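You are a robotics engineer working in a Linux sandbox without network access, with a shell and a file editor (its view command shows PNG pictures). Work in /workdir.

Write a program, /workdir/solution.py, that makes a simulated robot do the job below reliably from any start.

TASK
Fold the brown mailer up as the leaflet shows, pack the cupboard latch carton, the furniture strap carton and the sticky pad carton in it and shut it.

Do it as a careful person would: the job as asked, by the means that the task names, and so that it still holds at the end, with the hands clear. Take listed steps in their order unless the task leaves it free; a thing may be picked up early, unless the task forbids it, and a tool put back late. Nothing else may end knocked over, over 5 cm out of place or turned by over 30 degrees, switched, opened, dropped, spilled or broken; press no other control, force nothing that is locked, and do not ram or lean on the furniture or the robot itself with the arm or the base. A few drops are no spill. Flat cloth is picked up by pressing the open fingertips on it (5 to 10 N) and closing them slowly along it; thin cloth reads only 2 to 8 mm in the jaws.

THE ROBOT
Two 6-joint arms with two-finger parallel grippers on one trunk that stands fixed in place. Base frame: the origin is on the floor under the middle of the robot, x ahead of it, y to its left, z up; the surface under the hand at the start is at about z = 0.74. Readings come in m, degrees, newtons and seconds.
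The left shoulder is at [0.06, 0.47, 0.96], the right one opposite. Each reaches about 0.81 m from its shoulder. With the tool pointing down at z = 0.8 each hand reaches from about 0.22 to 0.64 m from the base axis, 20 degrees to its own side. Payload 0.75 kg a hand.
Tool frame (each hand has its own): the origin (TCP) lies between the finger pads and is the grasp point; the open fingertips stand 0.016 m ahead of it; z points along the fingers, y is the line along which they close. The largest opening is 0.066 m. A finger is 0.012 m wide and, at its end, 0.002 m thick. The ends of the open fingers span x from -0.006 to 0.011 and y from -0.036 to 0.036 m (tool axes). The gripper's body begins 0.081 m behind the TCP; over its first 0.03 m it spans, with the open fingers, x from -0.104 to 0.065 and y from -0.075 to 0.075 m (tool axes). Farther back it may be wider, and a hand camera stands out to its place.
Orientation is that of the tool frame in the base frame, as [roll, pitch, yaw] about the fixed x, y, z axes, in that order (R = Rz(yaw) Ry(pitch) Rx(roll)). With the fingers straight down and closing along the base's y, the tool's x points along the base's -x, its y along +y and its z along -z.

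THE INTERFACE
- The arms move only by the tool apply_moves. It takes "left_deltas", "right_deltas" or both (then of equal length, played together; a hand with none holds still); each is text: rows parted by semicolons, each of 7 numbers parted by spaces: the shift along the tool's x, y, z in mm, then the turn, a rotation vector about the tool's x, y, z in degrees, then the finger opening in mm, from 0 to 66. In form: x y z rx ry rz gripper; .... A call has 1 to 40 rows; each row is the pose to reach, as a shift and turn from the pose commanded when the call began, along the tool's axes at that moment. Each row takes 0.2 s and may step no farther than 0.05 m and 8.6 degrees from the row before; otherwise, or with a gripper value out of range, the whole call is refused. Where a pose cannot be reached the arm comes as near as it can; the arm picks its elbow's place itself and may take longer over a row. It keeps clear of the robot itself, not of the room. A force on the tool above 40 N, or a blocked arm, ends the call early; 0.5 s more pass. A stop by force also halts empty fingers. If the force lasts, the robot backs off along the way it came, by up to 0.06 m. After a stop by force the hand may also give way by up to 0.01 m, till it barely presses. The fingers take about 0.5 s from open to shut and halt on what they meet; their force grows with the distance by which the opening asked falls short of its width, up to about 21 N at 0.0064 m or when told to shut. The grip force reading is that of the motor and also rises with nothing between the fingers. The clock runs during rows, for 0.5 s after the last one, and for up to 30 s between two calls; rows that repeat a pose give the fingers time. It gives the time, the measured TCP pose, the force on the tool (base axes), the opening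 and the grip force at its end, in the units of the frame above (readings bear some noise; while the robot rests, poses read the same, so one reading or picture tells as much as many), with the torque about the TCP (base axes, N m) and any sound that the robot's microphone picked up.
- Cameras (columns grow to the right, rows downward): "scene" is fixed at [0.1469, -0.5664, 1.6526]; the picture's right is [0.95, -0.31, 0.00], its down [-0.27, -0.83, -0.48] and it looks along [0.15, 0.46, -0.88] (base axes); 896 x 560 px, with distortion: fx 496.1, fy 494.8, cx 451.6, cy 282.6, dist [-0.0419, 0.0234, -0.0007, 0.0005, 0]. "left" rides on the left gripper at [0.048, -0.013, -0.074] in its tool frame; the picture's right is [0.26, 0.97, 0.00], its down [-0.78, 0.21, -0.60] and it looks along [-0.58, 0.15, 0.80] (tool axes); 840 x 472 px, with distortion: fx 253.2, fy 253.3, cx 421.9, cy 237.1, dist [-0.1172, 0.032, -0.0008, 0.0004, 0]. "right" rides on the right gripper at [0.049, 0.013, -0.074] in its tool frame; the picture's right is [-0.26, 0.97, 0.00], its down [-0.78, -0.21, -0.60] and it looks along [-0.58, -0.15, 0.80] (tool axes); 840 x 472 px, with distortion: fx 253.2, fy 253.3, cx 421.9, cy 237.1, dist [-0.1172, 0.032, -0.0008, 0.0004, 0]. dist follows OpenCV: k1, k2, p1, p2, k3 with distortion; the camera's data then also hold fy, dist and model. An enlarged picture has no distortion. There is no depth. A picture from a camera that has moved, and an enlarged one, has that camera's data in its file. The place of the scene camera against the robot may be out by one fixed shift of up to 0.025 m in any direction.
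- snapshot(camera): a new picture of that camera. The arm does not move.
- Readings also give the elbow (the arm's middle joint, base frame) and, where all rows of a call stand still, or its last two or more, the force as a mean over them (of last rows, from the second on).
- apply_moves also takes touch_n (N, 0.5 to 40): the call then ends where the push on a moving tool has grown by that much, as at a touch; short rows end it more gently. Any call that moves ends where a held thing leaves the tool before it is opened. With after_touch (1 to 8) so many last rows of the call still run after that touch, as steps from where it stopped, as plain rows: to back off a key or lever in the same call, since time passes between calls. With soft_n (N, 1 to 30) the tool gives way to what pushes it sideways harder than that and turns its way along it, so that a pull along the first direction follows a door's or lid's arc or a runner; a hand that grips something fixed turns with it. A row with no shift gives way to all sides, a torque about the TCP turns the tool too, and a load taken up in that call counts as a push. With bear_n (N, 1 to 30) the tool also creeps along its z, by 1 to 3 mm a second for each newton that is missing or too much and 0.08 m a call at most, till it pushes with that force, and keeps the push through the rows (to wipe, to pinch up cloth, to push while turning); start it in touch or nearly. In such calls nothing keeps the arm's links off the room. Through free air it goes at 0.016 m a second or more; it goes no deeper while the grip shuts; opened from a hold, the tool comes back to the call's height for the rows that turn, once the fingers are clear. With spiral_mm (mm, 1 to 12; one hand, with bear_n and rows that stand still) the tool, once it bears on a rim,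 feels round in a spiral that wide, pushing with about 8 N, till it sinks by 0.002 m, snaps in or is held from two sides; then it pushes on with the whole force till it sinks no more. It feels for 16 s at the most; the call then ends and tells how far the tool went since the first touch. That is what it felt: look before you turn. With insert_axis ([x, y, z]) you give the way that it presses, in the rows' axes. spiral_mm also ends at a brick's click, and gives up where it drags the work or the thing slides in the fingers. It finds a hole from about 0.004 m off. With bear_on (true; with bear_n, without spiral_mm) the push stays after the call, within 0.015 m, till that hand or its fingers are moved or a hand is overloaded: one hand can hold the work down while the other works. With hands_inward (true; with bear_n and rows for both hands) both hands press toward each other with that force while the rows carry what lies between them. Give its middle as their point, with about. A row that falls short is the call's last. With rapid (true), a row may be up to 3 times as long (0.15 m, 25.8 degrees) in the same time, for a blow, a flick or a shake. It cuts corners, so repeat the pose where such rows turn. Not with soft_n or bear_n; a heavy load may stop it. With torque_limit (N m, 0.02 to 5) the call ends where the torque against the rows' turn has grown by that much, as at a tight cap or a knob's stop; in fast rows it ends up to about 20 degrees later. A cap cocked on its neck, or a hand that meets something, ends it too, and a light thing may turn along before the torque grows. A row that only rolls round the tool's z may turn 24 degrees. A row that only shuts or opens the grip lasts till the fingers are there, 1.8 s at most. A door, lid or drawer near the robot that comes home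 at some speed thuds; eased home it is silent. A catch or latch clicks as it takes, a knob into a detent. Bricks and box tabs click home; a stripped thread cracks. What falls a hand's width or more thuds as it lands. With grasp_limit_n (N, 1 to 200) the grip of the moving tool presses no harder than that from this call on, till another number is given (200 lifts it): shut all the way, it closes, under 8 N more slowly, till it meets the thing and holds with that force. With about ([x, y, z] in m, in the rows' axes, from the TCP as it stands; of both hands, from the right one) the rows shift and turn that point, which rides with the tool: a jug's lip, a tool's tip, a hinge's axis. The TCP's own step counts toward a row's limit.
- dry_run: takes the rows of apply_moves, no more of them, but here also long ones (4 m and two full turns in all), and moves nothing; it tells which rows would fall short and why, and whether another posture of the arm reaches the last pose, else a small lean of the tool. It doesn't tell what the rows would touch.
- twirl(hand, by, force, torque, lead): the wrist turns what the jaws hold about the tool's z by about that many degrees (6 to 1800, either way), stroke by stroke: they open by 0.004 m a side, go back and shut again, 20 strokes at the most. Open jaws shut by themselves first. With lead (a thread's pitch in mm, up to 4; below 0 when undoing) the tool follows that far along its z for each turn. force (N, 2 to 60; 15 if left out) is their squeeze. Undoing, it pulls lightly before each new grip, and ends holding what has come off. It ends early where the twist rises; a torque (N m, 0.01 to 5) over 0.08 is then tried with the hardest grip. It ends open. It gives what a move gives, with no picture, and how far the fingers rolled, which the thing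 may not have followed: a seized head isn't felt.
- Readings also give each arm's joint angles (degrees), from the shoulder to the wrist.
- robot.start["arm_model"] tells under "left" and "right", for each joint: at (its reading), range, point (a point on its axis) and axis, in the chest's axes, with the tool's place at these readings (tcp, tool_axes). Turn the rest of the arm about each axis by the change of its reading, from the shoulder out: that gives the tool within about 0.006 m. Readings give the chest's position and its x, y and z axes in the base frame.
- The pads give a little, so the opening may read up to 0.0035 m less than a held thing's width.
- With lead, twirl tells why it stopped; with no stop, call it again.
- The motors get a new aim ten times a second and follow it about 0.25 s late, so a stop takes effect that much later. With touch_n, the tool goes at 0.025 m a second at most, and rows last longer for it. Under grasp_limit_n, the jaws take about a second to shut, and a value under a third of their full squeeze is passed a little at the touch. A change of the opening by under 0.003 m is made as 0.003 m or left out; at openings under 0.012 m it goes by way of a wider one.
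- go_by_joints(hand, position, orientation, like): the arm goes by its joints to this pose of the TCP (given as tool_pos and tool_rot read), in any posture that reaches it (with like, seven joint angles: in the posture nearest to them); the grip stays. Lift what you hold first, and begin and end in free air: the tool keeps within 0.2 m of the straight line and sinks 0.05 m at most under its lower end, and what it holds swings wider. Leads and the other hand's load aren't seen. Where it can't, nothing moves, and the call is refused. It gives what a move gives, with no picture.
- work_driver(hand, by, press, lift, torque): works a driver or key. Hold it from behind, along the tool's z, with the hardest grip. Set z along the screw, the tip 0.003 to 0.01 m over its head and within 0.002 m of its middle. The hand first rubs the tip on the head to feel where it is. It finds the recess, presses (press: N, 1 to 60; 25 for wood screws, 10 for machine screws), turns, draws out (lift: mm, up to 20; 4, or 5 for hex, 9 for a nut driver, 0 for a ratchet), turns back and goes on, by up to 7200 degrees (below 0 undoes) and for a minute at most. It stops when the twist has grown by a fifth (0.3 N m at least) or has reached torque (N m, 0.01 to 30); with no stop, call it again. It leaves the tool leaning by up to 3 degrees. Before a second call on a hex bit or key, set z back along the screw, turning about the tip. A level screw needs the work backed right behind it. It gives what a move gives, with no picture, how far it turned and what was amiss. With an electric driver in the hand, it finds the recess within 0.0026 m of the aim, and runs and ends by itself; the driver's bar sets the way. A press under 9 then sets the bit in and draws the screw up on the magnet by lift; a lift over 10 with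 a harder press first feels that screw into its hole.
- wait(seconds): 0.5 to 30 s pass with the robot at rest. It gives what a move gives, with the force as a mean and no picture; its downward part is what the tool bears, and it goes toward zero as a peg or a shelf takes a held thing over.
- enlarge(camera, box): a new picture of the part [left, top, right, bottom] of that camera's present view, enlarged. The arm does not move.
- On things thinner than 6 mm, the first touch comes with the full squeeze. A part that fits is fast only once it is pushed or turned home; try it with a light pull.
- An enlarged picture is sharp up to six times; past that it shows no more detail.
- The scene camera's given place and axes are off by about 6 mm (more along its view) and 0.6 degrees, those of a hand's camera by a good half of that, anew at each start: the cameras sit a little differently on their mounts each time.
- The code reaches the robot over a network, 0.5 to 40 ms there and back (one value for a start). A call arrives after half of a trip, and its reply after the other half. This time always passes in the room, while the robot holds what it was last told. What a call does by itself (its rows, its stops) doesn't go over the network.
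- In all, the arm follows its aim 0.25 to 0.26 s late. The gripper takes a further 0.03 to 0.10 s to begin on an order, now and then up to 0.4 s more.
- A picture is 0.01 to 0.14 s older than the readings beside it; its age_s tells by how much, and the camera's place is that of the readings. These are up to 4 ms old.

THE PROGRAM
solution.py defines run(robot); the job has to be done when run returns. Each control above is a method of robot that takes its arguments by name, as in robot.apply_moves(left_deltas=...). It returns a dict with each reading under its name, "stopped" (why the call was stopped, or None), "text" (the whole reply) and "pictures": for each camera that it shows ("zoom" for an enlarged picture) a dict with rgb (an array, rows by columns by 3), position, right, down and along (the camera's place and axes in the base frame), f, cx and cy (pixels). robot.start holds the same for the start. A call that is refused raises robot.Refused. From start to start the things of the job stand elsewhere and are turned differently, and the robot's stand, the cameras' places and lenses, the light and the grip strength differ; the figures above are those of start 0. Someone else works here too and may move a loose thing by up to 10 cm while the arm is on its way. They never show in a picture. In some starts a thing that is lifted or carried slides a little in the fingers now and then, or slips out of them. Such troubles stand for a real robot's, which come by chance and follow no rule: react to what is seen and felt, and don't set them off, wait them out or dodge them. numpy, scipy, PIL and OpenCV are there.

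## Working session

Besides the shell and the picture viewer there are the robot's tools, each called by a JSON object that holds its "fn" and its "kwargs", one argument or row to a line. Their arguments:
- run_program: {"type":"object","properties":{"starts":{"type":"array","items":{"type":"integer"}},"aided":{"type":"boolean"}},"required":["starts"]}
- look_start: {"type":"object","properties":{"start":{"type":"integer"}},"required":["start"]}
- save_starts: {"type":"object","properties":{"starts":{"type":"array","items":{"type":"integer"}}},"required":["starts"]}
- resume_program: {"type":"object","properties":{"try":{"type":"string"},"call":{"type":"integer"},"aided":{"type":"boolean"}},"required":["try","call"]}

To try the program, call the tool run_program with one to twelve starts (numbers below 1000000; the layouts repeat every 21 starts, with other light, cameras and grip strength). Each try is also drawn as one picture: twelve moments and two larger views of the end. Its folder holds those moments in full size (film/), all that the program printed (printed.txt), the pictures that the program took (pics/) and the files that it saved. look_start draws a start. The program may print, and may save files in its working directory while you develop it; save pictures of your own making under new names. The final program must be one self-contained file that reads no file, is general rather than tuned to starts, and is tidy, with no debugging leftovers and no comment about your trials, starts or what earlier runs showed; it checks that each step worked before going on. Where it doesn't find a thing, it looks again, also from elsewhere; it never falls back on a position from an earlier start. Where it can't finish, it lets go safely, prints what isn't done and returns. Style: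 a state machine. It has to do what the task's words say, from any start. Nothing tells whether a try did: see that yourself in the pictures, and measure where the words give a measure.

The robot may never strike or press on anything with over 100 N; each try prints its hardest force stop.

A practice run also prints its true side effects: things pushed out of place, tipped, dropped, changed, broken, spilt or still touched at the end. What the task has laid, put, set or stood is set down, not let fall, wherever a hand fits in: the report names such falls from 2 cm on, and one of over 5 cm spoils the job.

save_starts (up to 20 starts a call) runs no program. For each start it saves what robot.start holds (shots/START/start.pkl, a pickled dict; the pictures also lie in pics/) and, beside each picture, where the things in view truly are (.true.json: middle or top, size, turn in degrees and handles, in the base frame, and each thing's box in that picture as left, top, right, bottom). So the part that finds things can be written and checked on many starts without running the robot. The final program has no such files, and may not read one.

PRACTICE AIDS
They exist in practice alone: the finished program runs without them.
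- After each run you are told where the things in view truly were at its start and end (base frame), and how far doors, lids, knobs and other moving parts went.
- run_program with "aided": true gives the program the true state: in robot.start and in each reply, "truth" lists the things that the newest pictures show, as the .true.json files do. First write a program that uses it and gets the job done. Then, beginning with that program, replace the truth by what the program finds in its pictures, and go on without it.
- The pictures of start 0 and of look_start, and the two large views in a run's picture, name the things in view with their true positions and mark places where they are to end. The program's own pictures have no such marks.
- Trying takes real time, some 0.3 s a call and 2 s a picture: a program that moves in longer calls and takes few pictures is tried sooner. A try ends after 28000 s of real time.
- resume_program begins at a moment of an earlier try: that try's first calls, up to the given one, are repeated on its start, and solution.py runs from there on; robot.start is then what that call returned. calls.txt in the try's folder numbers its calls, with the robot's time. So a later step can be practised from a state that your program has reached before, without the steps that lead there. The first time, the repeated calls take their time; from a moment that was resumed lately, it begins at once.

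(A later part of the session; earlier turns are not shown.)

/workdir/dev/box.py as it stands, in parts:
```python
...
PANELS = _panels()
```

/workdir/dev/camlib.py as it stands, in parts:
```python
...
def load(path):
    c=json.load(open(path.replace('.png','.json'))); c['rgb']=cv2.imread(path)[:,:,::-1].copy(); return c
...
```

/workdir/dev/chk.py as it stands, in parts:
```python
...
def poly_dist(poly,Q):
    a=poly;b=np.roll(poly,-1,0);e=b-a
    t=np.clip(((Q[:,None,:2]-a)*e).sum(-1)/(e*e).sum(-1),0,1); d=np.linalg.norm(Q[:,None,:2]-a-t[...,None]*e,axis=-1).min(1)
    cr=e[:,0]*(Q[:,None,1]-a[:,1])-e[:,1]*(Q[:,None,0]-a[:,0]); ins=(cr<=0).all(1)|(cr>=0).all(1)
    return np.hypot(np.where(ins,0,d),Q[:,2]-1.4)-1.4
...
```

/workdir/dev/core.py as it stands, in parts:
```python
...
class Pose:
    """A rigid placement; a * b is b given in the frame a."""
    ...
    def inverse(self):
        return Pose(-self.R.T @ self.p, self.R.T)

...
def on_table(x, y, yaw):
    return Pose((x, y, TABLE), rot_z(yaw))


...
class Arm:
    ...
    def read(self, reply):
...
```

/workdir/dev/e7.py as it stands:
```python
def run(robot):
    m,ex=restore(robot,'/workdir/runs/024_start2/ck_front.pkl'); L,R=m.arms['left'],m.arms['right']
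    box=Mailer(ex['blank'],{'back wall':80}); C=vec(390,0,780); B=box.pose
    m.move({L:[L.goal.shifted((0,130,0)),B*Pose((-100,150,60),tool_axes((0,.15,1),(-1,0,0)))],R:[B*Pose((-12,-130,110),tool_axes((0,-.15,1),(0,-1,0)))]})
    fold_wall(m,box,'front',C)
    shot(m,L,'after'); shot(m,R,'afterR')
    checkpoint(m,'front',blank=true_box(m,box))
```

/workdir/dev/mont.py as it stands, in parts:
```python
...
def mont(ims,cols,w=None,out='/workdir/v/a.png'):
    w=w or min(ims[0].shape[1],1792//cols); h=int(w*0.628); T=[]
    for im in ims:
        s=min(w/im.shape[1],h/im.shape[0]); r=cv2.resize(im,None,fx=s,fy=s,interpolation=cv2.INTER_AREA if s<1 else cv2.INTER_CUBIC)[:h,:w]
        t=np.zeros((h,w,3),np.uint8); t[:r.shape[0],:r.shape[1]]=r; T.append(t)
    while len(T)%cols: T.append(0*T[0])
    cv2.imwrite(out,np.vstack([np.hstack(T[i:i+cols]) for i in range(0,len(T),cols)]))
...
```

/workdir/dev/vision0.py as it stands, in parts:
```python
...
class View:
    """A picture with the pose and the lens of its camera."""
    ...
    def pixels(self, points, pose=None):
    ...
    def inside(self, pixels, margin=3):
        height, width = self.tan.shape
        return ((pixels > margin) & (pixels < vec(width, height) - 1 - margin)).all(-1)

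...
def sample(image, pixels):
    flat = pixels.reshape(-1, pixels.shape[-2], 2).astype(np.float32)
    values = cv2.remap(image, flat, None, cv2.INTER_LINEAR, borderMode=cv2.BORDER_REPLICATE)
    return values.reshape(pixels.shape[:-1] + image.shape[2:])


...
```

```bash
cd /workdir/dev; cat > col.py <<'EOF'
exec(open('/workdir/dev/chk.py').read())
import pickle,glob
P=np.load('/workdir/poses.npy')
for n in range(20):
    st=pickle.load(open(f'/workdir/shots/{n}/start.pkl','rb')); B=on_table(*(P[n][:2]*(1000 if P[n][0]<2 else 1)),P[n][2]); out=[]
    for c in ('left','right'):
        v=View(st['pictures'][c]); L=np.log(cv2.GaussianBlur(v.rgb.astype(np.float32),(0,0),1.5)+4)
        g=np.stack(np.meshgrid(np.linspace(-40,200,20),np.linspace(-50,50,10),[3]),-1).reshape(-1,3); px=v.pixels(B(g)); ok=v.inside(px)&(px[:,1]<190)
        t=np.stack(np.meshgrid(np.linspace(200,600,30),np.linspace(-450,450,60),[740]),-1).reshape(-1,3); q=B.inverse()(t)
        t=t[np.min([poly_dist(p,q) for p in PANELS.values()],0)>35]; tp=v.pixels(t); tk=v.inside(tp)&(tp[:,1]<190)
        f=lambda p:(lambda a:'%.2f %.2f %.2f'%(np.median(a[:,1]),np.median(a[:,0]-a[:,1]),np.median(a[:,1]-a[:,2])))(sample(L,p[None])[0]) if len(p)>8 else '      --      '
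        out+=[f(px[ok]),f(tp[tk])]
    print(n,' | '.join(out))
EOF
python3 col.py
```

```text
0 4.88 0.18 0.25 | 4.19 0.21 0.15 | 4.80 0.17 0.26 | 4.33 0.18 0.15
1 5.06 0.14 0.20 | 4.44 0.16 0.11 | 5.24 0.12 0.18 | 4.61 0.11 0.07
2 4.96 0.11 0.14 | 4.40 0.14 0.05 | 4.92 0.17 0.18 | 4.26 0.19 0.08
3 5.07 0.16 0.22 | 4.44 0.17 0.11 | 5.18 0.17 0.22 | 4.52 0.17 0.11
4 5.13 0.12 0.16 | 4.52 0.12 0.03 | 5.15 0.14 0.17 | 4.54 0.14 0.04
5 5.10 0.15 0.22 | 4.40 0.18 0.14 | 5.07 0.11 0.21 | 4.46 0.12 0.12
6 4.90 0.21 0.25 | 4.20 0.24 0.15 | 4.86 0.16 0.20 | 4.20 0.16 0.07
7 4.85 0.16 0.20 | 4.39 0.15 0.07 | 4.72 0.17 0.20 | 4.44 0.15 0.06
8 5.04 0.06 0.14 | 4.36 0.06 0.02 | 4.95 0.08 0.18 | 4.35 0.09 0.06
9 5.23 0.12 0.12 | 4.61 0.13 0.01 | 5.27 0.17 0.17 | 4.68 0.16 0.05
10 5.09 0.15 0.24 | 4.49 0.15 0.12 | 5.05 0.18 0.25 | 4.50 0.18 0.14
11 5.00 0.13 0.15 | 4.49 0.14 0.04 | 5.03 0.12 0.15 | 4.60 0.11 0.04
12 5.06 0.16 0.22 | 4.48 0.19 0.13 | 5.07 0.17 0.24 | 4.53 0.20 0.15
13 4.92 0.08 0.18 | 4.49 0.10 0.09 | 4.94 0.18 0.22 | 4.31 0.22 0.13
14 5.05 0.10 0.18 | 4.38 0.11 0.09 | 5.27 0.12 0.18 | 4.64 0.12 0.07
15 4.89 0.14 0.20 | 4.39 0.13 0.07 | 4.68 0.16 0.21 | 4.25 0.14 0.08
16 4.91 0.14 0.19 | 4.41 0.16 0.06 | 4.78 0.15 0.17 | 4.45 0.15 0.05
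17 5.04 0.17 0.21 | 4.35 0.19 0.11 | 5.04 0.15 0.19 | 4.30 0.17 0.09
18 5.08 0.18 0.17 | 4.46 0.19 0.06 | 5.10 0.13 0.16 | 4.46 0.13 0.04
19 5.23 0.12 0.17 | 4.63 0.14 0.07 | 5.10 0.16 0.19 | 4.60 0.15 0.07
```

```bash
cd /workdir/dev; cat > col.py <<'EOF'
exec(open('/workdir/dev/chk.py').read())
import glob,mont
T=[]
for f,y0,r0 in (('024_start2/pics/206_left',.14,.11),('024_start2/pics/239_left',.14,.11),('024_start2/pics/240_right',.18,.17),(sorted(glob.glob('/workdir/runs/025_start2/pics/*_left.png'))[-1][14:-4],.14,.11)):
    im=cv2.imread('/workdir/runs/'+f+'.png'); L=np.log(cv2.GaussianBlur(im[:,:,::-1].astype(np.float32),(0,0),1.5)+4)
    y=L[...,1]-L[...,2]-y0; r=L[...,0]-L[...,1]-r0
    c=np.clip((y+.075)/.04,0,1)*np.clip((.13-np.abs(r))/.04,0,1)*np.clip((.45-y)/.05,0,1)
    T+=[im,np.repeat((c*255).astype(np.uint8)[...,None],3,2)]
mont.mont(T,4)
EOF
python3 col.py
```

```text
(no output)
```

View /workdir/v/a.png

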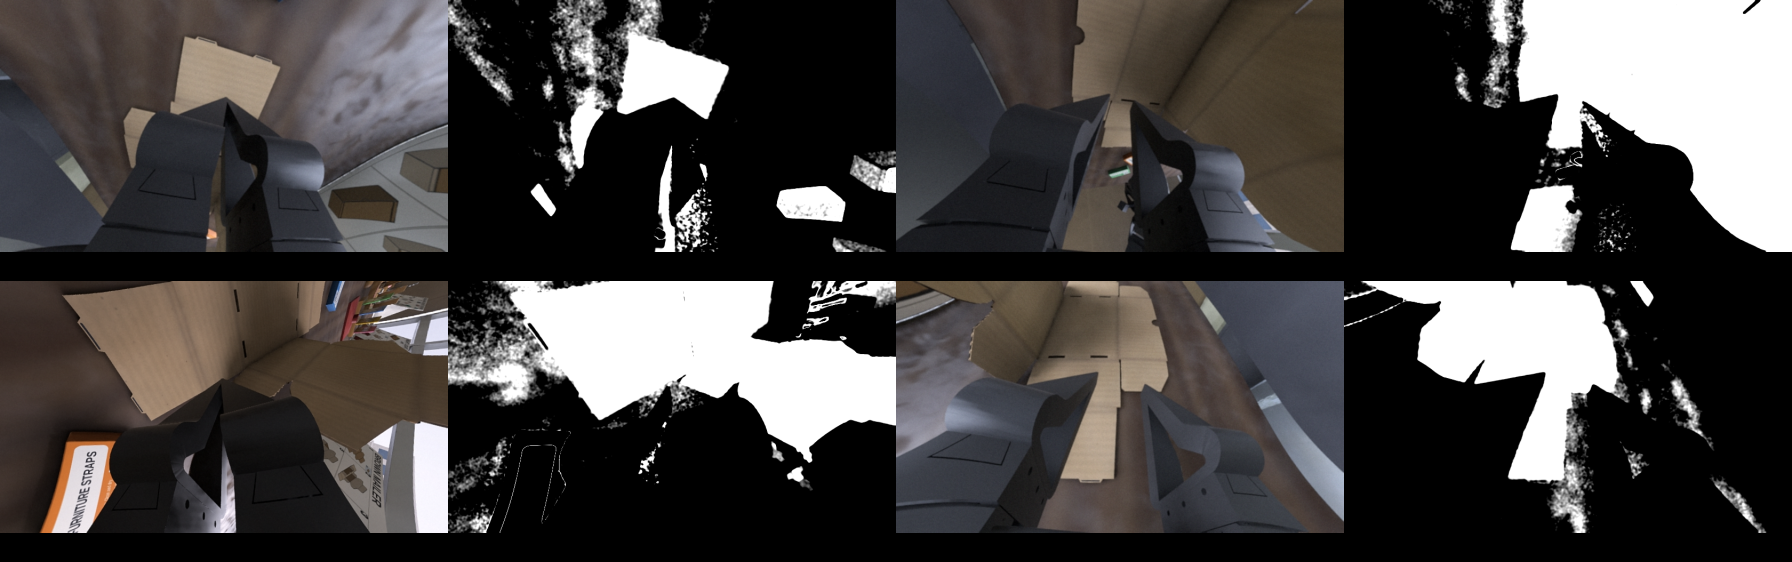

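```bash
cd /workdir/dev; cat > col.py <<'EOF'
exec(open('/workdir/dev/chk.py').read())
import glob,mont,pickle
ck=pickle.load(open('/workdir/runs/025_start2/ck_front.pkl','rb'))
S=[]
for f in sorted(glob.glob('/workdir/runs/02[045]*/pic*.pkl')):
    d=pickle.load(open(f,'rb'))
    if d['cam'] in('left','right'):
        S.append(d); print(f[14:],d['cam'],round(d['hands'][d['cam']][2]))
HULLS=[[(-2.3,0,16),(7.5,0,16),(7.5,1.7,16),(-2.3,1.7,16),(-20,4.5,-33),(15,4,-25),(15,20,-25),(-20,24,-33)],
 [(x,y,z) for x,z in ((14,-22),(21,-25),(24,-32),(20,-40),(0,-40)) for y in (4,22)],
 [(x,y,z) for x,z,ys in ((18,-38,(4,24)),(-20,-33,(4,24)),(22,-62,(6,34)),(-22,-62,(6,34))) for y in ys]]
T=[]
for d in [S[i] for i in (2,3,4,7)]:
    e=ck['arms'][d['cam']]['eye']; v=View(d['pic'],Pose(e['p'],e['R'])); w=d['hands'][d['cam']][2]; im=np.ascontiguousarray((255*(v.rgb[:,:,::-1]/255.)**.6).astype(np.uint8))
    for H,c in zip(HULLS,((0,0,255),(0,255,0),(0,255,255))):
        for s in (1,-1):
            cv2.polylines(im,[cv2.convexHull(v.pixels((np.array(H)+(0,w/2,0))*(1,s,1)).astype(np.int32))],True,c,1)
    T.append(im)
mont.mont(T,2,w=700)
EOF
python3 col.py
```

```text
020_start2/pic001.pkl left 0
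020_start2/pic002.pkl right 0
024_start2/pic003.pkl left 0
024_start2/pic004.pkl right 0
024_start2/pic005.pkl left 18
024_start2/pic014.pkl left 18
024_start2/pic015.pkl right 0
025_start2/pic007.pkl left 36
025_start2/pic008.pkl right 0
```

View /workdir/v/a.png

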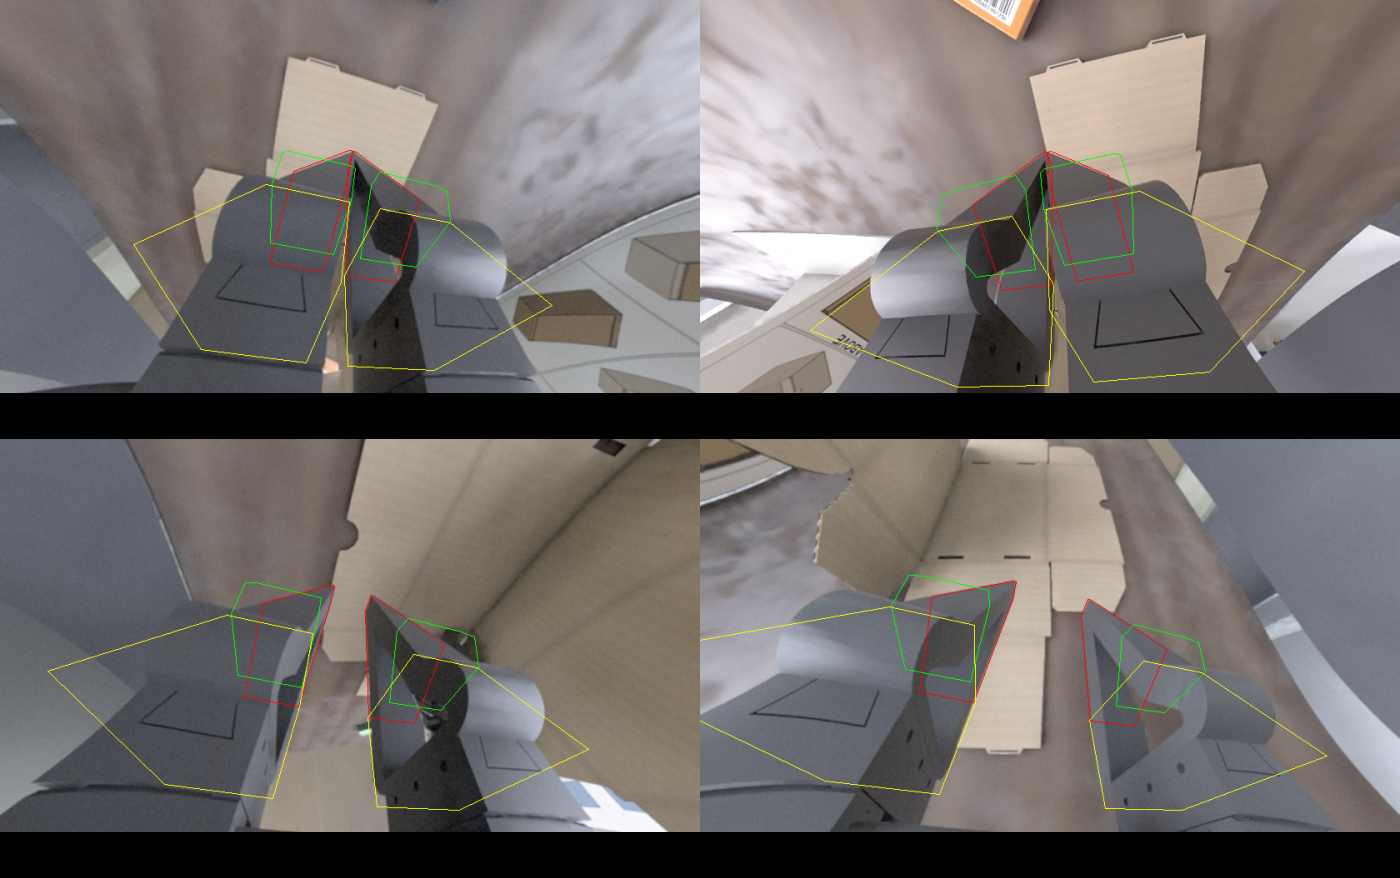

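```bash
cd /workdir/dev; wc -l *.py; cat core.py
```

```text
   81 base0.py
   60 box.py
   12 cal0.py
   28 cal1.py
   11 camlib.py
   60 chk.py
   19 col.py
  308 core.py
   11 d1.py
  134 devtools.py
   20 e1.py
   29 e2.py
   26 e3.py
   35 e4.py
   34 e5.py
   30 e6.py
    7 e7.py
   52 fake.py
   10 fing0.py
   39 fing1.py
   15 fr.py
    5 k.py
   22 kin.py
   13 mont.py
   20 plot.py
   73 pnp0.py
   80 prim.py
   16 topv.py
  176 vision0.py
 1426 total
import numpy as np
import cv2
from scipy.ndimage import map_coordinates
from scipy.optimize import least_squares
from scipy.spatial.transform import Rotation

# Lengths are in millimetres and angles in degrees throughout.

# ---------------------------------------------------------------- geometry

X, Y, Z = np.eye(3)
TABLE = 740.0


def vec(*a):
    return np.array(a, float)


def unit(v):
    v = np.asarray(v, float)
    return v / np.linalg.norm(v, axis=-1, keepdims=True)


def cos(a):
    return np.cos(np.radians(a))


def sin(a):
    return np.sin(np.radians(a))


def atan2(y, x):
    return np.degrees(np.arctan2(y, x))


def wrap(a, period=360.0):
    return (a + period / 2) % period - period / 2


def turn(v):
    """Rotation matrix of a rotation vector."""
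    return cv2.Rodrigues(np.radians(np.asarray(v, float)))[0]


def turn_vector(R):
    return np.degrees(Rotation.from_matrix(R).as_rotvec())


def rot_x(a):
    c, s = cos(a), sin(a)
    return np.array([[1, 0, 0], [0, c, -s], [0, s, c]])


def rot_y(a):
    c, s = cos(a), sin(a)
    return np.array([[c, 0, s], [0, 1, 0], [-s, 0, c]])


def rot_z(a):
    c, s = cos(a), sin(a)
    return np.array([[c, -s, 0], [s, c, 0], [0, 0, 1]])


class Pose:
    """A rigid placement; a * b is b given in the frame a."""

    def __init__(self, p=(0, 0, 0), R=None):
        self.p = np.array(p, float)
        self.R = np.eye(3) if R is None else R

    def __mul__(self, other):
        return Pose(self.p + self.R @ other.p, self.R @ other.R)

    def __call__(self, points):
        return np.asarray(points, float) @ self.R.T + self.p

    def inverse(self):
        return Pose(-self.R.T @ self.p, self.R.T)

    def shifted(self, d):
        return Pose(self.p + d, self.R)

    def nudged(self, x):
        """Shifted by x[:3] and turned about its own origin by x[3:]."""
        return Pose(self.p + x[:3], turn(x[3:]) @ self.R)

    def minus(self, other):
        return np.r_[self.p - other.p, turn_vector(self.R @ other.R.T)]


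def on_table(x, y, yaw):
    return Pose((x, y, TABLE), rot_z(yaw))


def grip_axes(yaw, lean_x=0.0, lean_y=0.0):
    """Tool axes pointing down with the camera side toward `yaw`; the body leans toward +x and +y by the angles given."""
    return turn((-lean_y, lean_x, 0)) @ rot_z(yaw) @ np.diag([1.0, -1.0, -1.0])


class Trouble(Exception):
    """A step cannot go on as planned."""


# ---------------------------------------------------------------- arms

SIDE = {"left": 1, "right": -1}
UPPER_ARM, FOREARM, HAND = vec(59.55, 0, 300), 300.0, 199.8
FLANGE = np.array([[0, 0, 1.0], [0, 1, 0], [-1, 0, 0]])
TIP = Pose((2.6, 0, 16))
JOINT_LOW = vec(-170, -100, 14, -168, -100, -170)
JOINT_HIGH = vec(170, 68, 175, 168, 122, 170)
FRICTION = vec(0.16, 0.76, 0.42, 0.14, 0.2, 0.14)
SAG = vec(0, -0.85, 0, 0, 0, 0)
STIFFNESS = vec(1.3, 4.4, 4.4, 0.45, 1.8, 0.3) * 1000
CALIBRATION_SPREAD = np.r_[1, 1, 1.5, 3, 3, 4, [1.0] * 3, [0.4] * 3, [3.0] * 3, [0.5] * 3]
WORK_MIDDLE = vec(330, 0, TABLE)


def forward(side, q):
    """Pose of the TCP, and a point on each joint's axis with its direction."""
    shoulder = vec(60, 470 * side, 960)
    waist = rot_z(-side * q[0])
    upper = waist @ rot_y(q[1])
    lower = upper @ rot_y(q[2] - 90)
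    elbow = shoulder + upper @ UPPER_ARM
    wrist = elbow + lower[:, 0] * FOREARM
    rolled = lower @ rot_x(-side * q[3])
    hand = rolled @ rot_y(q[4]) @ rot_x(-side * q[5])
    points = np.array([shoulder, shoulder, elbow, wrist, wrist, wrist])
    axes = np.array([-side * Z, waist[:, 1], waist[:, 1], -side * lower[:, 0], rolled[:, 1], -side * hand[:, 0]])
    return Pose(wrist + hand[:, 0] * HAND, hand @ FLANGE), points, axes


def backward(side, pose, near):
    """Joint angles nearest to `near` that give the TCP's pose, or None."""
    w = pose.p - pose.R[:, 2] * HAND - vec(60, 470 * side, 960)
    reach, span, upper = np.hypot(w[0], w[1]), np.linalg.norm(w), np.linalg.norm(UPPER_ARM)
    if span >= upper + FOREARM:
        return None
    waist = atan2(w[1], w[0])
    rise = atan2(w[2], reach) + np.degrees(np.arccos((upper ** 2 + span ** 2 - FOREARM ** 2) / (2 * upper * span)))
    shoulder = atan2(UPPER_ARM[2], UPPER_ARM[0]) - rise
    pitch = atan2(upper * sin(rise) - w[2], reach - upper * cos(rise))
    M = (rot_z(waist) @ rot_y(pitch)).T @ pose.R @ FLANGE.T
    bend = np.degrees(np.arccos(np.clip(M[0, 0], -1, 1)))
    roll, spin = -side * atan2(M[1, 0], -M[2, 0]), -side * atan2(M[0, 1], M[0, 2])
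    arm = [-side * waist, shoulder, pitch + 90 - shoulder]
    options = [vec(*arm, near[3] + wrap(roll + flip - near[3]), sign * bend, near[5] + wrap(spin + flip - near[5]))
               for flip, sign in ((0, 1), (180, -1))]
    return min(options, key=lambda q: np.abs(q - near).sum())


class Arm:
    """One arm: its readings, its calibration and the aim last sent to it. Poses are those of the fingertips' middle."""

    def __init__(self, name, reply):
        self.name, self.side = name, SIDE[name]
        self.calibration = np.zeros(18)
        self.eye = Pose((48.6, -12.9 * self.side, -74.1), unit(np.array(
            [[0.2559 * self.side, 0.9667, 0], [-0.7758, 0.2053 * self.side, -0.5966], [-0.5768, 0.1527 * self.side, 0.8025]])).T)
        self.read(reply)
        self.opening = self.width
        self.rest_at(self.joints)

    def read(self, reply):
        angles = np.delete(np.array(reply[self.name + "_joint angles"], float), 2)
        tcp = Pose(np.array(reply[self.name + "_tool_pos"]) * 1000,
                   Rotation.from_euler("xyz", reply[self.name + "_tool_rot"], degrees=True).as_matrix())
        pose, points, axes = forward(self.side, angles)
        J = np.vstack([np.radians(np.cross(axes, pose.p - points)).T / 0.06, axes.T / 0.04])
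        error = tcp.minus(pose) / np.repeat([0.06, 0.04], 3)
        self.joints = angles + np.linalg.solve(J.T @ J + np.eye(6) / 0.04 ** 2, J.T @ error)
        self.width = reply[self.name + "_gripper_width"] * 1000
        self.force = np.array(reply[self.name + "_wrist_force"], float)

    def rest_at(self, q):
        self.aim, self.wanted, self.drag = q.copy(), q.copy(), np.zeros(6)

    def frames(self, calibration=None):
        c = self.calibration if calibration is None else calibration
        stand = Pose(WORK_MIDDLE + c[12:15], turn(c[15:18])) * Pose(-WORK_MIDDLE)
        return stand, c[:6], Pose(c[6:9], turn(c[9:12])) * TIP

    def pose_at(self, q, calibration=None):
        stand, offsets, tool = self.frames(calibration)
        return stand * forward(self.side, q + offsets)[0] * tool

    def joints_for(self, pose, near):
        stand, offsets, tool = self.frames()
        q = backward(self.side, stand.inverse() * pose * tool.inverse(), near + offsets)
        return None if q is None else q - offsets

    @property
    def pose(self):
        return self.pose_at(self.joints)

    @property
    def goal(self):
        return self.pose_at(self.wanted)

    def camera_pose(self):
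        return self.pose * TIP.inverse() * self.eye

    def yielding(self, q, push):
        """How far the joints' aim has to lie beyond q for the fingertips to push with the given force."""
        pose, points, axes = forward(self.side, q)
        return np.cross(axes, (pose * TIP).p - points) @ push / STIFFNESS


class Way:
    """A waypoint; what is left out stays as it was. `push` is a force to exert there, `dwell` a number of rows to stay."""

    def __init__(self, pose=None, opening=None, push=None, step=None, dwell=0):
        self.pose, self.opening, self.push, self.step, self.dwell = pose, opening, push, step, dwell


class Motion:
    """Turns waypoints into rows, leading each joint's aim by its friction."""

    def __init__(self, robot):
        self.robot = robot
        self.arms = {name: Arm(name, robot.start) for name in SIDE}
        self.push = {name: np.zeros(3) for name in SIDE}
        self.reply = robot.start

    def take(self, reply):
        self.reply = reply
        for arm in self.arms.values():
            arm.read(reply)

    def plan(self, arm, ways, step):
        """Rows (joints, opening, push) along the waypoints; raises Trouble where the arm cannot follow."""
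        pose, q, opening, push, rows = arm.goal, arm.wanted, arm.opening, self.push[arm.name], []
        for way in ways:
            way = Way(way) if isinstance(way, Pose) else way
            target = way.pose or pose
            end_push = push if way.push is None else np.asarray(way.push, float)
            opening = opening if way.opening is None else way.opening
            d = target.minus(pose)
            pace = way.step or step
            count = int(np.ceil(max(np.linalg.norm(d[:3]) / pace, np.linalg.norm(d[3:]) / min(6.5, pace),
                                    np.linalg.norm(end_push - push) / 3, 1) - 1e-3))
            for i in range(1, count + 1):
                after = arm.joints_for(pose.nudged(d * i / count), q)
                if after is None or (after < JOINT_LOW).any() or (after > JOINT_HIGH).any() or np.abs(after - q).max() > 40:
                    raise Trouble(f"the {arm.name} arm cannot reach {np.round(target.p)}")
                q = after
                rows.append((q, opening, push + (end_push - push) * i / count))
            rows += [rows[-1]] * way.dwell
            pose, push = target, end_push
        return rows

    def send(self, aims, **options):
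        """aims: for each arm a list of (joint aim, opening)."""
        for first in range(0, max(map(len, aims.values())), 40):
            text = {}
            for arm, rows in aims.items():
                origin = forward(arm.side, arm.aim)[0].inverse()
                steps = [(origin * forward(arm.side, q)[0], opening) for q, opening in rows[first:first + 40]]
                text[arm.name + "_deltas"] = "; ".join(
                    " ".join(f"{x:.3f}" for x in (*s.p, *turn_vector(s.R), np.clip(opening, 0, 66))) for s, opening in steps)
            self.take(self.robot.apply_moves(**text, **options))
            for arm, rows in aims.items():
                arm.aim, arm.opening = rows[first:first + 40][-1]
            if self.reply["stopped"] or "short" in self.reply["text"]:
                for arm in aims:
                    arm.rest_at(arm.joints)
                    self.push[arm.name] = np.zeros(3)
                raise Trouble(f"a move ended early: {self.reply['stopped'] or self.reply['text']}")

    def move(self, paths, step=25.0, free=True, **options):
        """Plays the waypoints of one arm or of both together; `free` tells that they end without a load."""
        plans = {arm: self.plan(arm, ways, step) for arm, ways in paths.items()}
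        length = max(map(len, plans.values()))
        aims = {}
        for arm, rows in plans.items():
            aims[arm] = []
            for q, opening, push in rows + [rows[-1]] * (length - len(rows)):
                arm.drag = np.clip(arm.drag + (q - arm.wanted) / 0.08, -1, 1)
                arm.wanted, self.push[arm.name] = q, push
                aims[arm].append((q + SAG + FRICTION * arm.drag + arm.yielding(q, push), opening))
        self.send(aims, **options)
        for arm in plans:
            if free and not self.push[arm.name].any():
                arm.aim = arm.aim - 0.6 * np.clip(arm.wanted - arm.joints, -1, 1) * np.abs(arm.drag)

    def settle(self, arm, within=0.7, tries=4):
        """Brings a free arm to its goal by correcting the aim of each joint that is off."""
        for _ in range(tries):
            if np.linalg.norm(arm.pose.p - arm.goal.p) < within:
                return
            error = arm.wanted - arm.joints
            off = np.abs(error) > vec(0.04, 0.04, 0.05, 0.12, 0.08, 0.3)
            arm.drag = np.where(off, np.sign(error), arm.drag)
            self.send({arm: [(np.where(off, arm.wanted + SAG + 0.9 * FRICTION * arm.drag, arm.aim), arm.opening)]})
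            arm.aim = arm.aim - 0.8 * off * np.clip(arm.wanted - arm.joints, -1, 1)

    def swing(self, arm, pose, near=None):
        """Goes to a pose in free air by the joints, which also makes the arm's aim known exactly."""
        q = arm.joints_for(pose, arm.wanted if near is None else near)
        if q is None:
            raise Trouble(f"the {arm.name} arm cannot reach {np.round(pose.p)}")
        tcp = forward(arm.side, q)[0]
        self.take(self.robot.go_by_joints(
            hand=arm.name, position=(tcp.p / 1000).tolist(),
            orientation=Rotation.from_matrix(tcp.R).as_euler("xyz", degrees=True).tolist(), like=np.insert(q, 2, 0).tolist()))
        arm.rest_at(arm.joints)
        self.push[arm.name] = np.zeros(3)
```

```bash
cd /workdir/dev; cat vision0.py box.py
```

```text
# ---------------------------------------------------------------- pictures

class View:
    """A picture with the pose and the lens of its camera."""

    def __init__(self, picture, pose=None):
        self.rgb = np.asarray(picture["rgb"])
        axes = np.array([picture["right"], picture["down"], picture["along"]], float).T
        self.pose = pose or Pose(np.array(picture["position"], float) * 1000, Rotation.from_matrix(axes).as_matrix())
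        self.focal = vec(picture["f"], picture.get("fy", picture["f"]))
        self.centre = vec(picture["cx"], picture["cy"])
        self.lens = np.array(picture.get("dist") if picture.get("dist") is not None else np.zeros(5), float)
        self.smooth = cv2.GaussianBlur(self.rgb.astype(np.float32), (0, 0), 0.7)
        self.tan = self.smooth @ np.float32([0.6, 1.0, -1.1])

    def pixels(self, points, pose=None):
        pose = pose or self.pose
        local = (points - pose.p) @ pose.R
        depth = np.maximum(local[..., 2], 1.0)
        x, y = np.clip(local[..., 0] / depth, -3, 3), np.clip(local[..., 1] / depth, -3, 3)
        k1, k2, p1, p2, k3 = self.lens
        r2 = x * x + y * y
        radial = 1 + r2 * (k1 + r2 * (k2 + r2 * k3))
        return np.stack([x * radial + 2 * p1 * x * y + p2 * (r2 + 2 * x * x),
                         y * radial + p1 * (r2 + 2 * y * y) + 2 * p2 * x * y], -1) * self.focal + self.centre

    def inside(self, pixels, margin=3):
        height, width = self.tan.shape
        return ((pixels > margin) & (pixels < vec(width, height) - 1 - margin)).all(-1)

    def normals(self, points, along, outward, pose=None):
        """Pixels of edge points, and the edges' unit normals in the picture, on the side of `outward`."""
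        pixels = self.pixels(points, pose)
        t = self.pixels(points + 0.1 * along, pose) - pixels
        n = np.stack([-t[:, 1], t[:, 0]], 1) / (np.linalg.norm(t, axis=1, keepdims=True) + 1e-12)
        side = np.sum(n * (self.pixels(points + 0.1 * outward, pose) - pixels), 1)
        return pixels, n * np.where(side < 0, -1, 1)[:, None]


def sample(image, pixels):
    flat = pixels.reshape(-1, pixels.shape[-2], 2).astype(np.float32)
    values = cv2.remap(image, flat, None, cv2.INTER_LINEAR, borderMode=cv2.BORDER_REPLICATE)
    return values.reshape(pixels.shape[:-1] + image.shape[2:])


def seek_steps(image, pixels, normals, radius, bright):
    """Where along each normal the image steps down from above `bright`, and by how much."""
    s = np.arange(-radius - 2, radius + 2.01, 0.5)
    v = sample(image, pixels[:, None] + normals[:, None] * s[:, None])
    drop, s = (v[:, 2:-6] - v[:, 6:-2]) * (v[:, :-8] > bright), s[4:-4]
    k = np.clip(np.argmax(drop * np.exp(-0.7 * (s / radius) ** 2), 1), 1, len(s) - 2)
    before, peak, after = (drop[np.arange(len(k)), k + i] for i in (-1, 0, 1))
    curve = np.minimum(before - 2 * peak + after, -1e-6)
    return s[k] + 0.5 * np.clip(0.5 * (before - after) / curve, -1, 1), peak


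def robust_step(J, offsets, noise, prior, x):
    """One step of a robust linear fit, drawn toward x = 0 by the information `prior`."""
    step = np.zeros(len(x))
    for i in range(8):
        weights = (1 + ((offsets - J @ step) / noise) ** 2) ** (-1 if i < 3 else -2) / noise ** 2
        information = (J * weights[:, None]).T @ J
        step = np.linalg.solve(information + prior, (J * weights[:, None]).T @ offsets - prior @ x)
    return step, offsets - J @ step, information


def along_edges(corners, step, shortest=4.5):
    """Points along a polyline, with its direction at each."""
    points, directions = [], []
    for a, b in zip(corners[:-1], corners[1:]):
        length = np.linalg.norm(b - a)
        count = max(1, int(length / step)) if length >= shortest else 0
        points += [a + (b - a) * (i + 0.5) / count for i in range(count)]
        directions += [(b - a) / length] * count
    return np.reshape(points, (-1, len(corners[0]))), np.reshape(directions, (-1, len(corners[0])))


def fit_camera(view, pose, points, along, outward, spread, radii):
    """Moves the camera till the edges given lie on steps from tan to dark; gives its pose, the edges met and their information."""
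    bright, x, prior = np.percentile(view.tan, 97), np.zeros(6), np.diag(1 / np.asarray(spread, float) ** 2)
    for radius in radii:
        now = pose.nudged(x)
        pixels, normals = view.normals(points, along, outward, now)
        seen = np.flatnonzero(view.inside(pixels))
        if len(seen) < 20:
            return pose, 0, 1, np.zeros((6, 6))
        offsets, strength = seek_steps(view.tan, pixels[seen], normals[seen], radius, 0.7 * bright)
        seen, offsets = seen[strength > 0.12 * bright], offsets[strength > 0.12 * bright]
        J = np.stack([np.sum((view.pixels(points[seen], now.nudged(0.01 * e)) - pixels[seen]) * normals[seen], 1) / 0.01
                      for e in np.eye(6)], 1)
        step, rest, information = robust_step(J, offsets, max(0.5, radius / 5), prior, x)
        x += step
    return pose.nudged(x), int((np.abs(rest) < 1).sum()), max(len(rest), 1), information


# ---------------------------------------------------------------- hand cameras against the fingers

def finger_edges(width):
    """Points on the open fingers' outline as the hand camera sees it, in the tool's frame."""
    lines = [((7.5, 0, 16), (-2.3, -0.1, 15.6), (0, 1, 0)),
             ((-2.3, -0.1, 15.6), (-13.0, 2.9, -13.6), (1, 0, 0)),
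             ((7.6, 1.7, 15.9), (12.0, 11.8, -6.7), (-1, 0, 0))]
    parts = []
    for mirror in (vec(1, 1, 1), vec(1, -1, 1)):
        for a, b, inward in lines:
            points, along = along_edges((np.array([a, b]) + (0, width / 2, 0)) * mirror, 1.0)
            parts.append((points[1:-1], along[1:-1], np.tile(inward * mirror, (len(points) - 2, 1))))
    return [np.vstack(p) for p in zip(*parts)]


def fit_eye(arm, view):
    """Finds the hand camera's true place on the gripper from the open fingers, seen against the card."""
    points, along, inward = finger_edges(arm.width)
    coarse = cv2.GaussianBlur(view.tan, (0, 0), 3)

    def contrast(shift):
        pixels, normals = view.normals(points[::3], along[::3], inward[::3], arm.eye.shifted(shift))
        v = sample(coarse, np.stack([pixels - 3 * normals, pixels + 3 * normals], 1))
        return np.mean(v[:, 0] - v[:, 1])

    shifts = [arm.eye.R @ (a, b, c) for a in range(-10, 11, 2) for b in range(-10, 11, 2) for c in range(-16, 17, 4)]
    start = arm.eye.shifted(max(shifts, key=contrast))
    eye, met, tried, _ = fit_camera(view, start, points, along, inward, [5] * 3 + [0.15] * 3, (8, 5, 3, 2, 2))
    return (eye, met) if met > 0.6 * len(points) else (None, met)


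# ---------------------------------------------------------------- the flat blank

CARD = 2.8
HALF_OUTLINE = np.array([
    (-115, 0), (-117.5, 7), (-125.4, 10.5), (-125.4, 90.7), (-123.1, 90.7), (-121.7, 116), (-107.9, 141.5), (-63, 141.5),
    (-59.6, 138), (-59.6, 93), (-57.9, 96), (-57.9, 163.5), (-53.6, 163.5), (-51, 234.8), (51, 234.8), (53.6, 163.5),
    (57.9, 163.5), (57.9, 96), (59.6, 93), (59.6, 138), (63, 141.5), (107.9, 141.5), (121.7, 116), (123.1, 90.7),
    (125.8, 90.7), (125.8, 82.5), (128.5, 82.5), (129, 90), (132.5, 100), (146, 119), (160, 131.5), (174, 141), (207.3, 141),
    (228, 82.5), (235.3, 82.5), (235.3, 77), (278, 77), (288, 74), (295, 67), (297.5, 57), (297.5, 0)])
OUTLINE = np.vstack([HALF_OUTLINE, (HALF_OUTLINE * (1, -1))[-2::-1]])
SLOT = np.array([(17.8, 83.7), (41.3, 83.7), (41.3, 88.5), (17.8, 88.5), (17.8, 83.7)])
SLOTS = [(SLOT * (a, b))[::a * b] for a in (1, -1) for b in (1, -1)]


def blank_edges():
    points, along = (np.vstack(p) for p in zip(*(along_edges(line, 4.0) for line in [OUTLINE] + SLOTS)))
    keep = ~((np.abs(points[:, 1]) > 234) & (np.abs(np.abs(points[:, 0]) - 29.5) < 12.5))
    along = np.c_[along, np.zeros(len(along))][keep]
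    return np.c_[points, np.full(len(points), CARD)][keep], along, np.cross(Z, along)


BLANK_EDGES = blank_edges()


def camera_over_blank(view, blank, spread=(10, 10, 10, 3.5, 3.5, 3.5), radii=(30, 30, 22, 16, 12, 8, 6, 4, 3, 3, 3)):
    """The camera's pose in the flat blank's frame, with the fit's information, or None."""
    pose, met, tried, information = fit_camera(view, blank.inverse() * view.pose, *BLANK_EDGES, spread, radii)
    return (pose, information) if met >= 120 and met > 0.8 * tried else None


def calibrate(arms, sights, blank):
    """Fits both arms' errors and the blank's place to the sights: (arm, joints, camera pose over the blank, information)."""
    floor = np.diag(np.repeat([0.3, 0.07], 3) ** 2)
    weights = [np.linalg.cholesky(np.linalg.inv(np.linalg.inv(s[3] + 1e-6 * np.eye(6)) + floor)).T for s in sights]

    def misfits(x):
        flat = on_table(*x[36:]).inverse()
        return np.array([w @ (flat * arm.pose_at(q, x[:18] if arm is arms[0] else x[18:36]) * TIP.inverse() * arm.eye).minus(seen)
                         for (arm, q, seen, _), w in zip(sights, weights)])

    def costs(x):
        return np.r_[misfits(x).ravel(), x[:36] / np.tile(CALIBRATION_SPREAD, 2)]

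    x = np.r_[arms[0].calibration, arms[1].calibration, blank.p[:2], atan2(blank.R[1, 0], blank.R[0, 0])]
    x = least_squares(costs, x, method="lm").x
    x = least_squares(costs, x, loss="soft_l1", f_scale=2.5).x
    arms[0].calibration, arms[1].calibration = x[:18], x[18:36]
    return on_table(*x[36:]), np.sqrt((misfits(x) ** 2).mean(1))


# ---------------------------------------------------------------- the mailer

# Each flap: the panel that it hangs on, a point of its crease and the way it points in the flat blank.
CREASES = {"front wall": ("base", (-56.5, 0), (-1, 0)), "back wall": ("base", (56.6, 0), (1, 0)),
           "lid": ("back wall", (125.8, 0), (1, 0)), "tuck flap": ("lid", (235.3, 0), (1, 0))}
for _side, _s in SIDE.items():
    CREASES.update({f"{_side} front ear": ("front wall", (0, 90 * _s), (0, _s)),
                    f"{_side} back ear": ("back wall", (0, 90 * _s), (0, _s)),
                    f"{_side} outer wall": ("base", (0, 93.4 * _s), (0, _s)),
                    f"{_side} wall top": (f"{_side} outer wall", (0, 162.3 * _s), (0, _s)),
                    f"{_side} inner wall": (f"{_side} wall top", (0, 169.1 * _s), (0, _s)),
                    f"{_side} lid wing": ("lid", (0, 82 * _s), (0, _s))})


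class Mailer:
    """The base's pose and the creases' angles. Points of any panel are given by their place in the flat blank."""

    def __init__(self, pose, angles=None):
        self.pose, self.angles = pose, dict.fromkeys(CREASES, 0.0) | (angles or {})

    def bent(self, angles):
        return Mailer(self.pose, self.angles | angles)

    def panel(self, name):
        if name == "base":
            return self.pose
        parent, at, out = CREASES[name]
        pivot = vec(*at, CARD / 2)
        return self.panel(parent) * Pose(pivot, turn(vec(out[1], -out[0], 0) * self.angles[name])) * Pose(-pivot)


def tool_axes(body, camera):
    """Tool axes with the gripper's body in the direction `body` from the tips, and its camera as nearly toward `camera` as can be."""
    z = -unit(body)
    y = unit(np.cross(z, camera))
    return np.array([np.cross(y, z), y, z]).T


def finger_at(point, R, opening, toward):
    """Pose of the hand that has the inner edge of the fingertip on the side `toward` at a point."""
    return Pose(point - R[:, 1] * np.sign(R[:, 1] @ toward) * opening / 2, R)


def _panels():
    halves = {"front ear": [(-59.6, 90), (-123.1, 90), (-121.7, 116), (-107.9, 141.5), (-63, 141.5), (-59.6, 138)],
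              "back ear": [(59.6, 90), (59.6, 138), (63, 141.5), (107.9, 141.5), (121.7, 116), (123.1, 90)],
              "outer wall": [(-57.9, 93.4), (-57.9, 162.3), (57.9, 162.3), (57.9, 93.4)],
              "wall top": [(-57.9, 162.3), (-53.6, 169.1), (53.6, 169.1), (57.9, 162.3)],
              "inner wall": [(-53.6, 169.1), (-51, 234.8), (51, 234.8), (53.6, 169.1)],
              "lid wing": [(128.5, 82), (129, 90), (132.5, 100), (146, 119), (160, 131.5), (174, 141), (207.3, 141), (228, 82)]}
    panels = {f"{side} {name}": (np.array(corners, float) * (1, s))[::s] for name, corners in halves.items() for side, s in SIDE.items()}
    for name, half in {"base": [(-56.5, 93.4), (56.6, 93.4)], "front wall": [(-125.4, 90), (-56.5, 90)], "back wall": [(56.6, 90), (125.8, 90)],
                       "lid": [(125.8, 82), (235.3, 82)], "tuck flap": [(235.3, 77), (278, 77), (288, 74), (295, 67), (297.5, 57)]}.items():
        panels[name] = np.vstack([half, (np.array(half) * (1, -1))[::-1]])
    return panels


PANELS = _panels()
```

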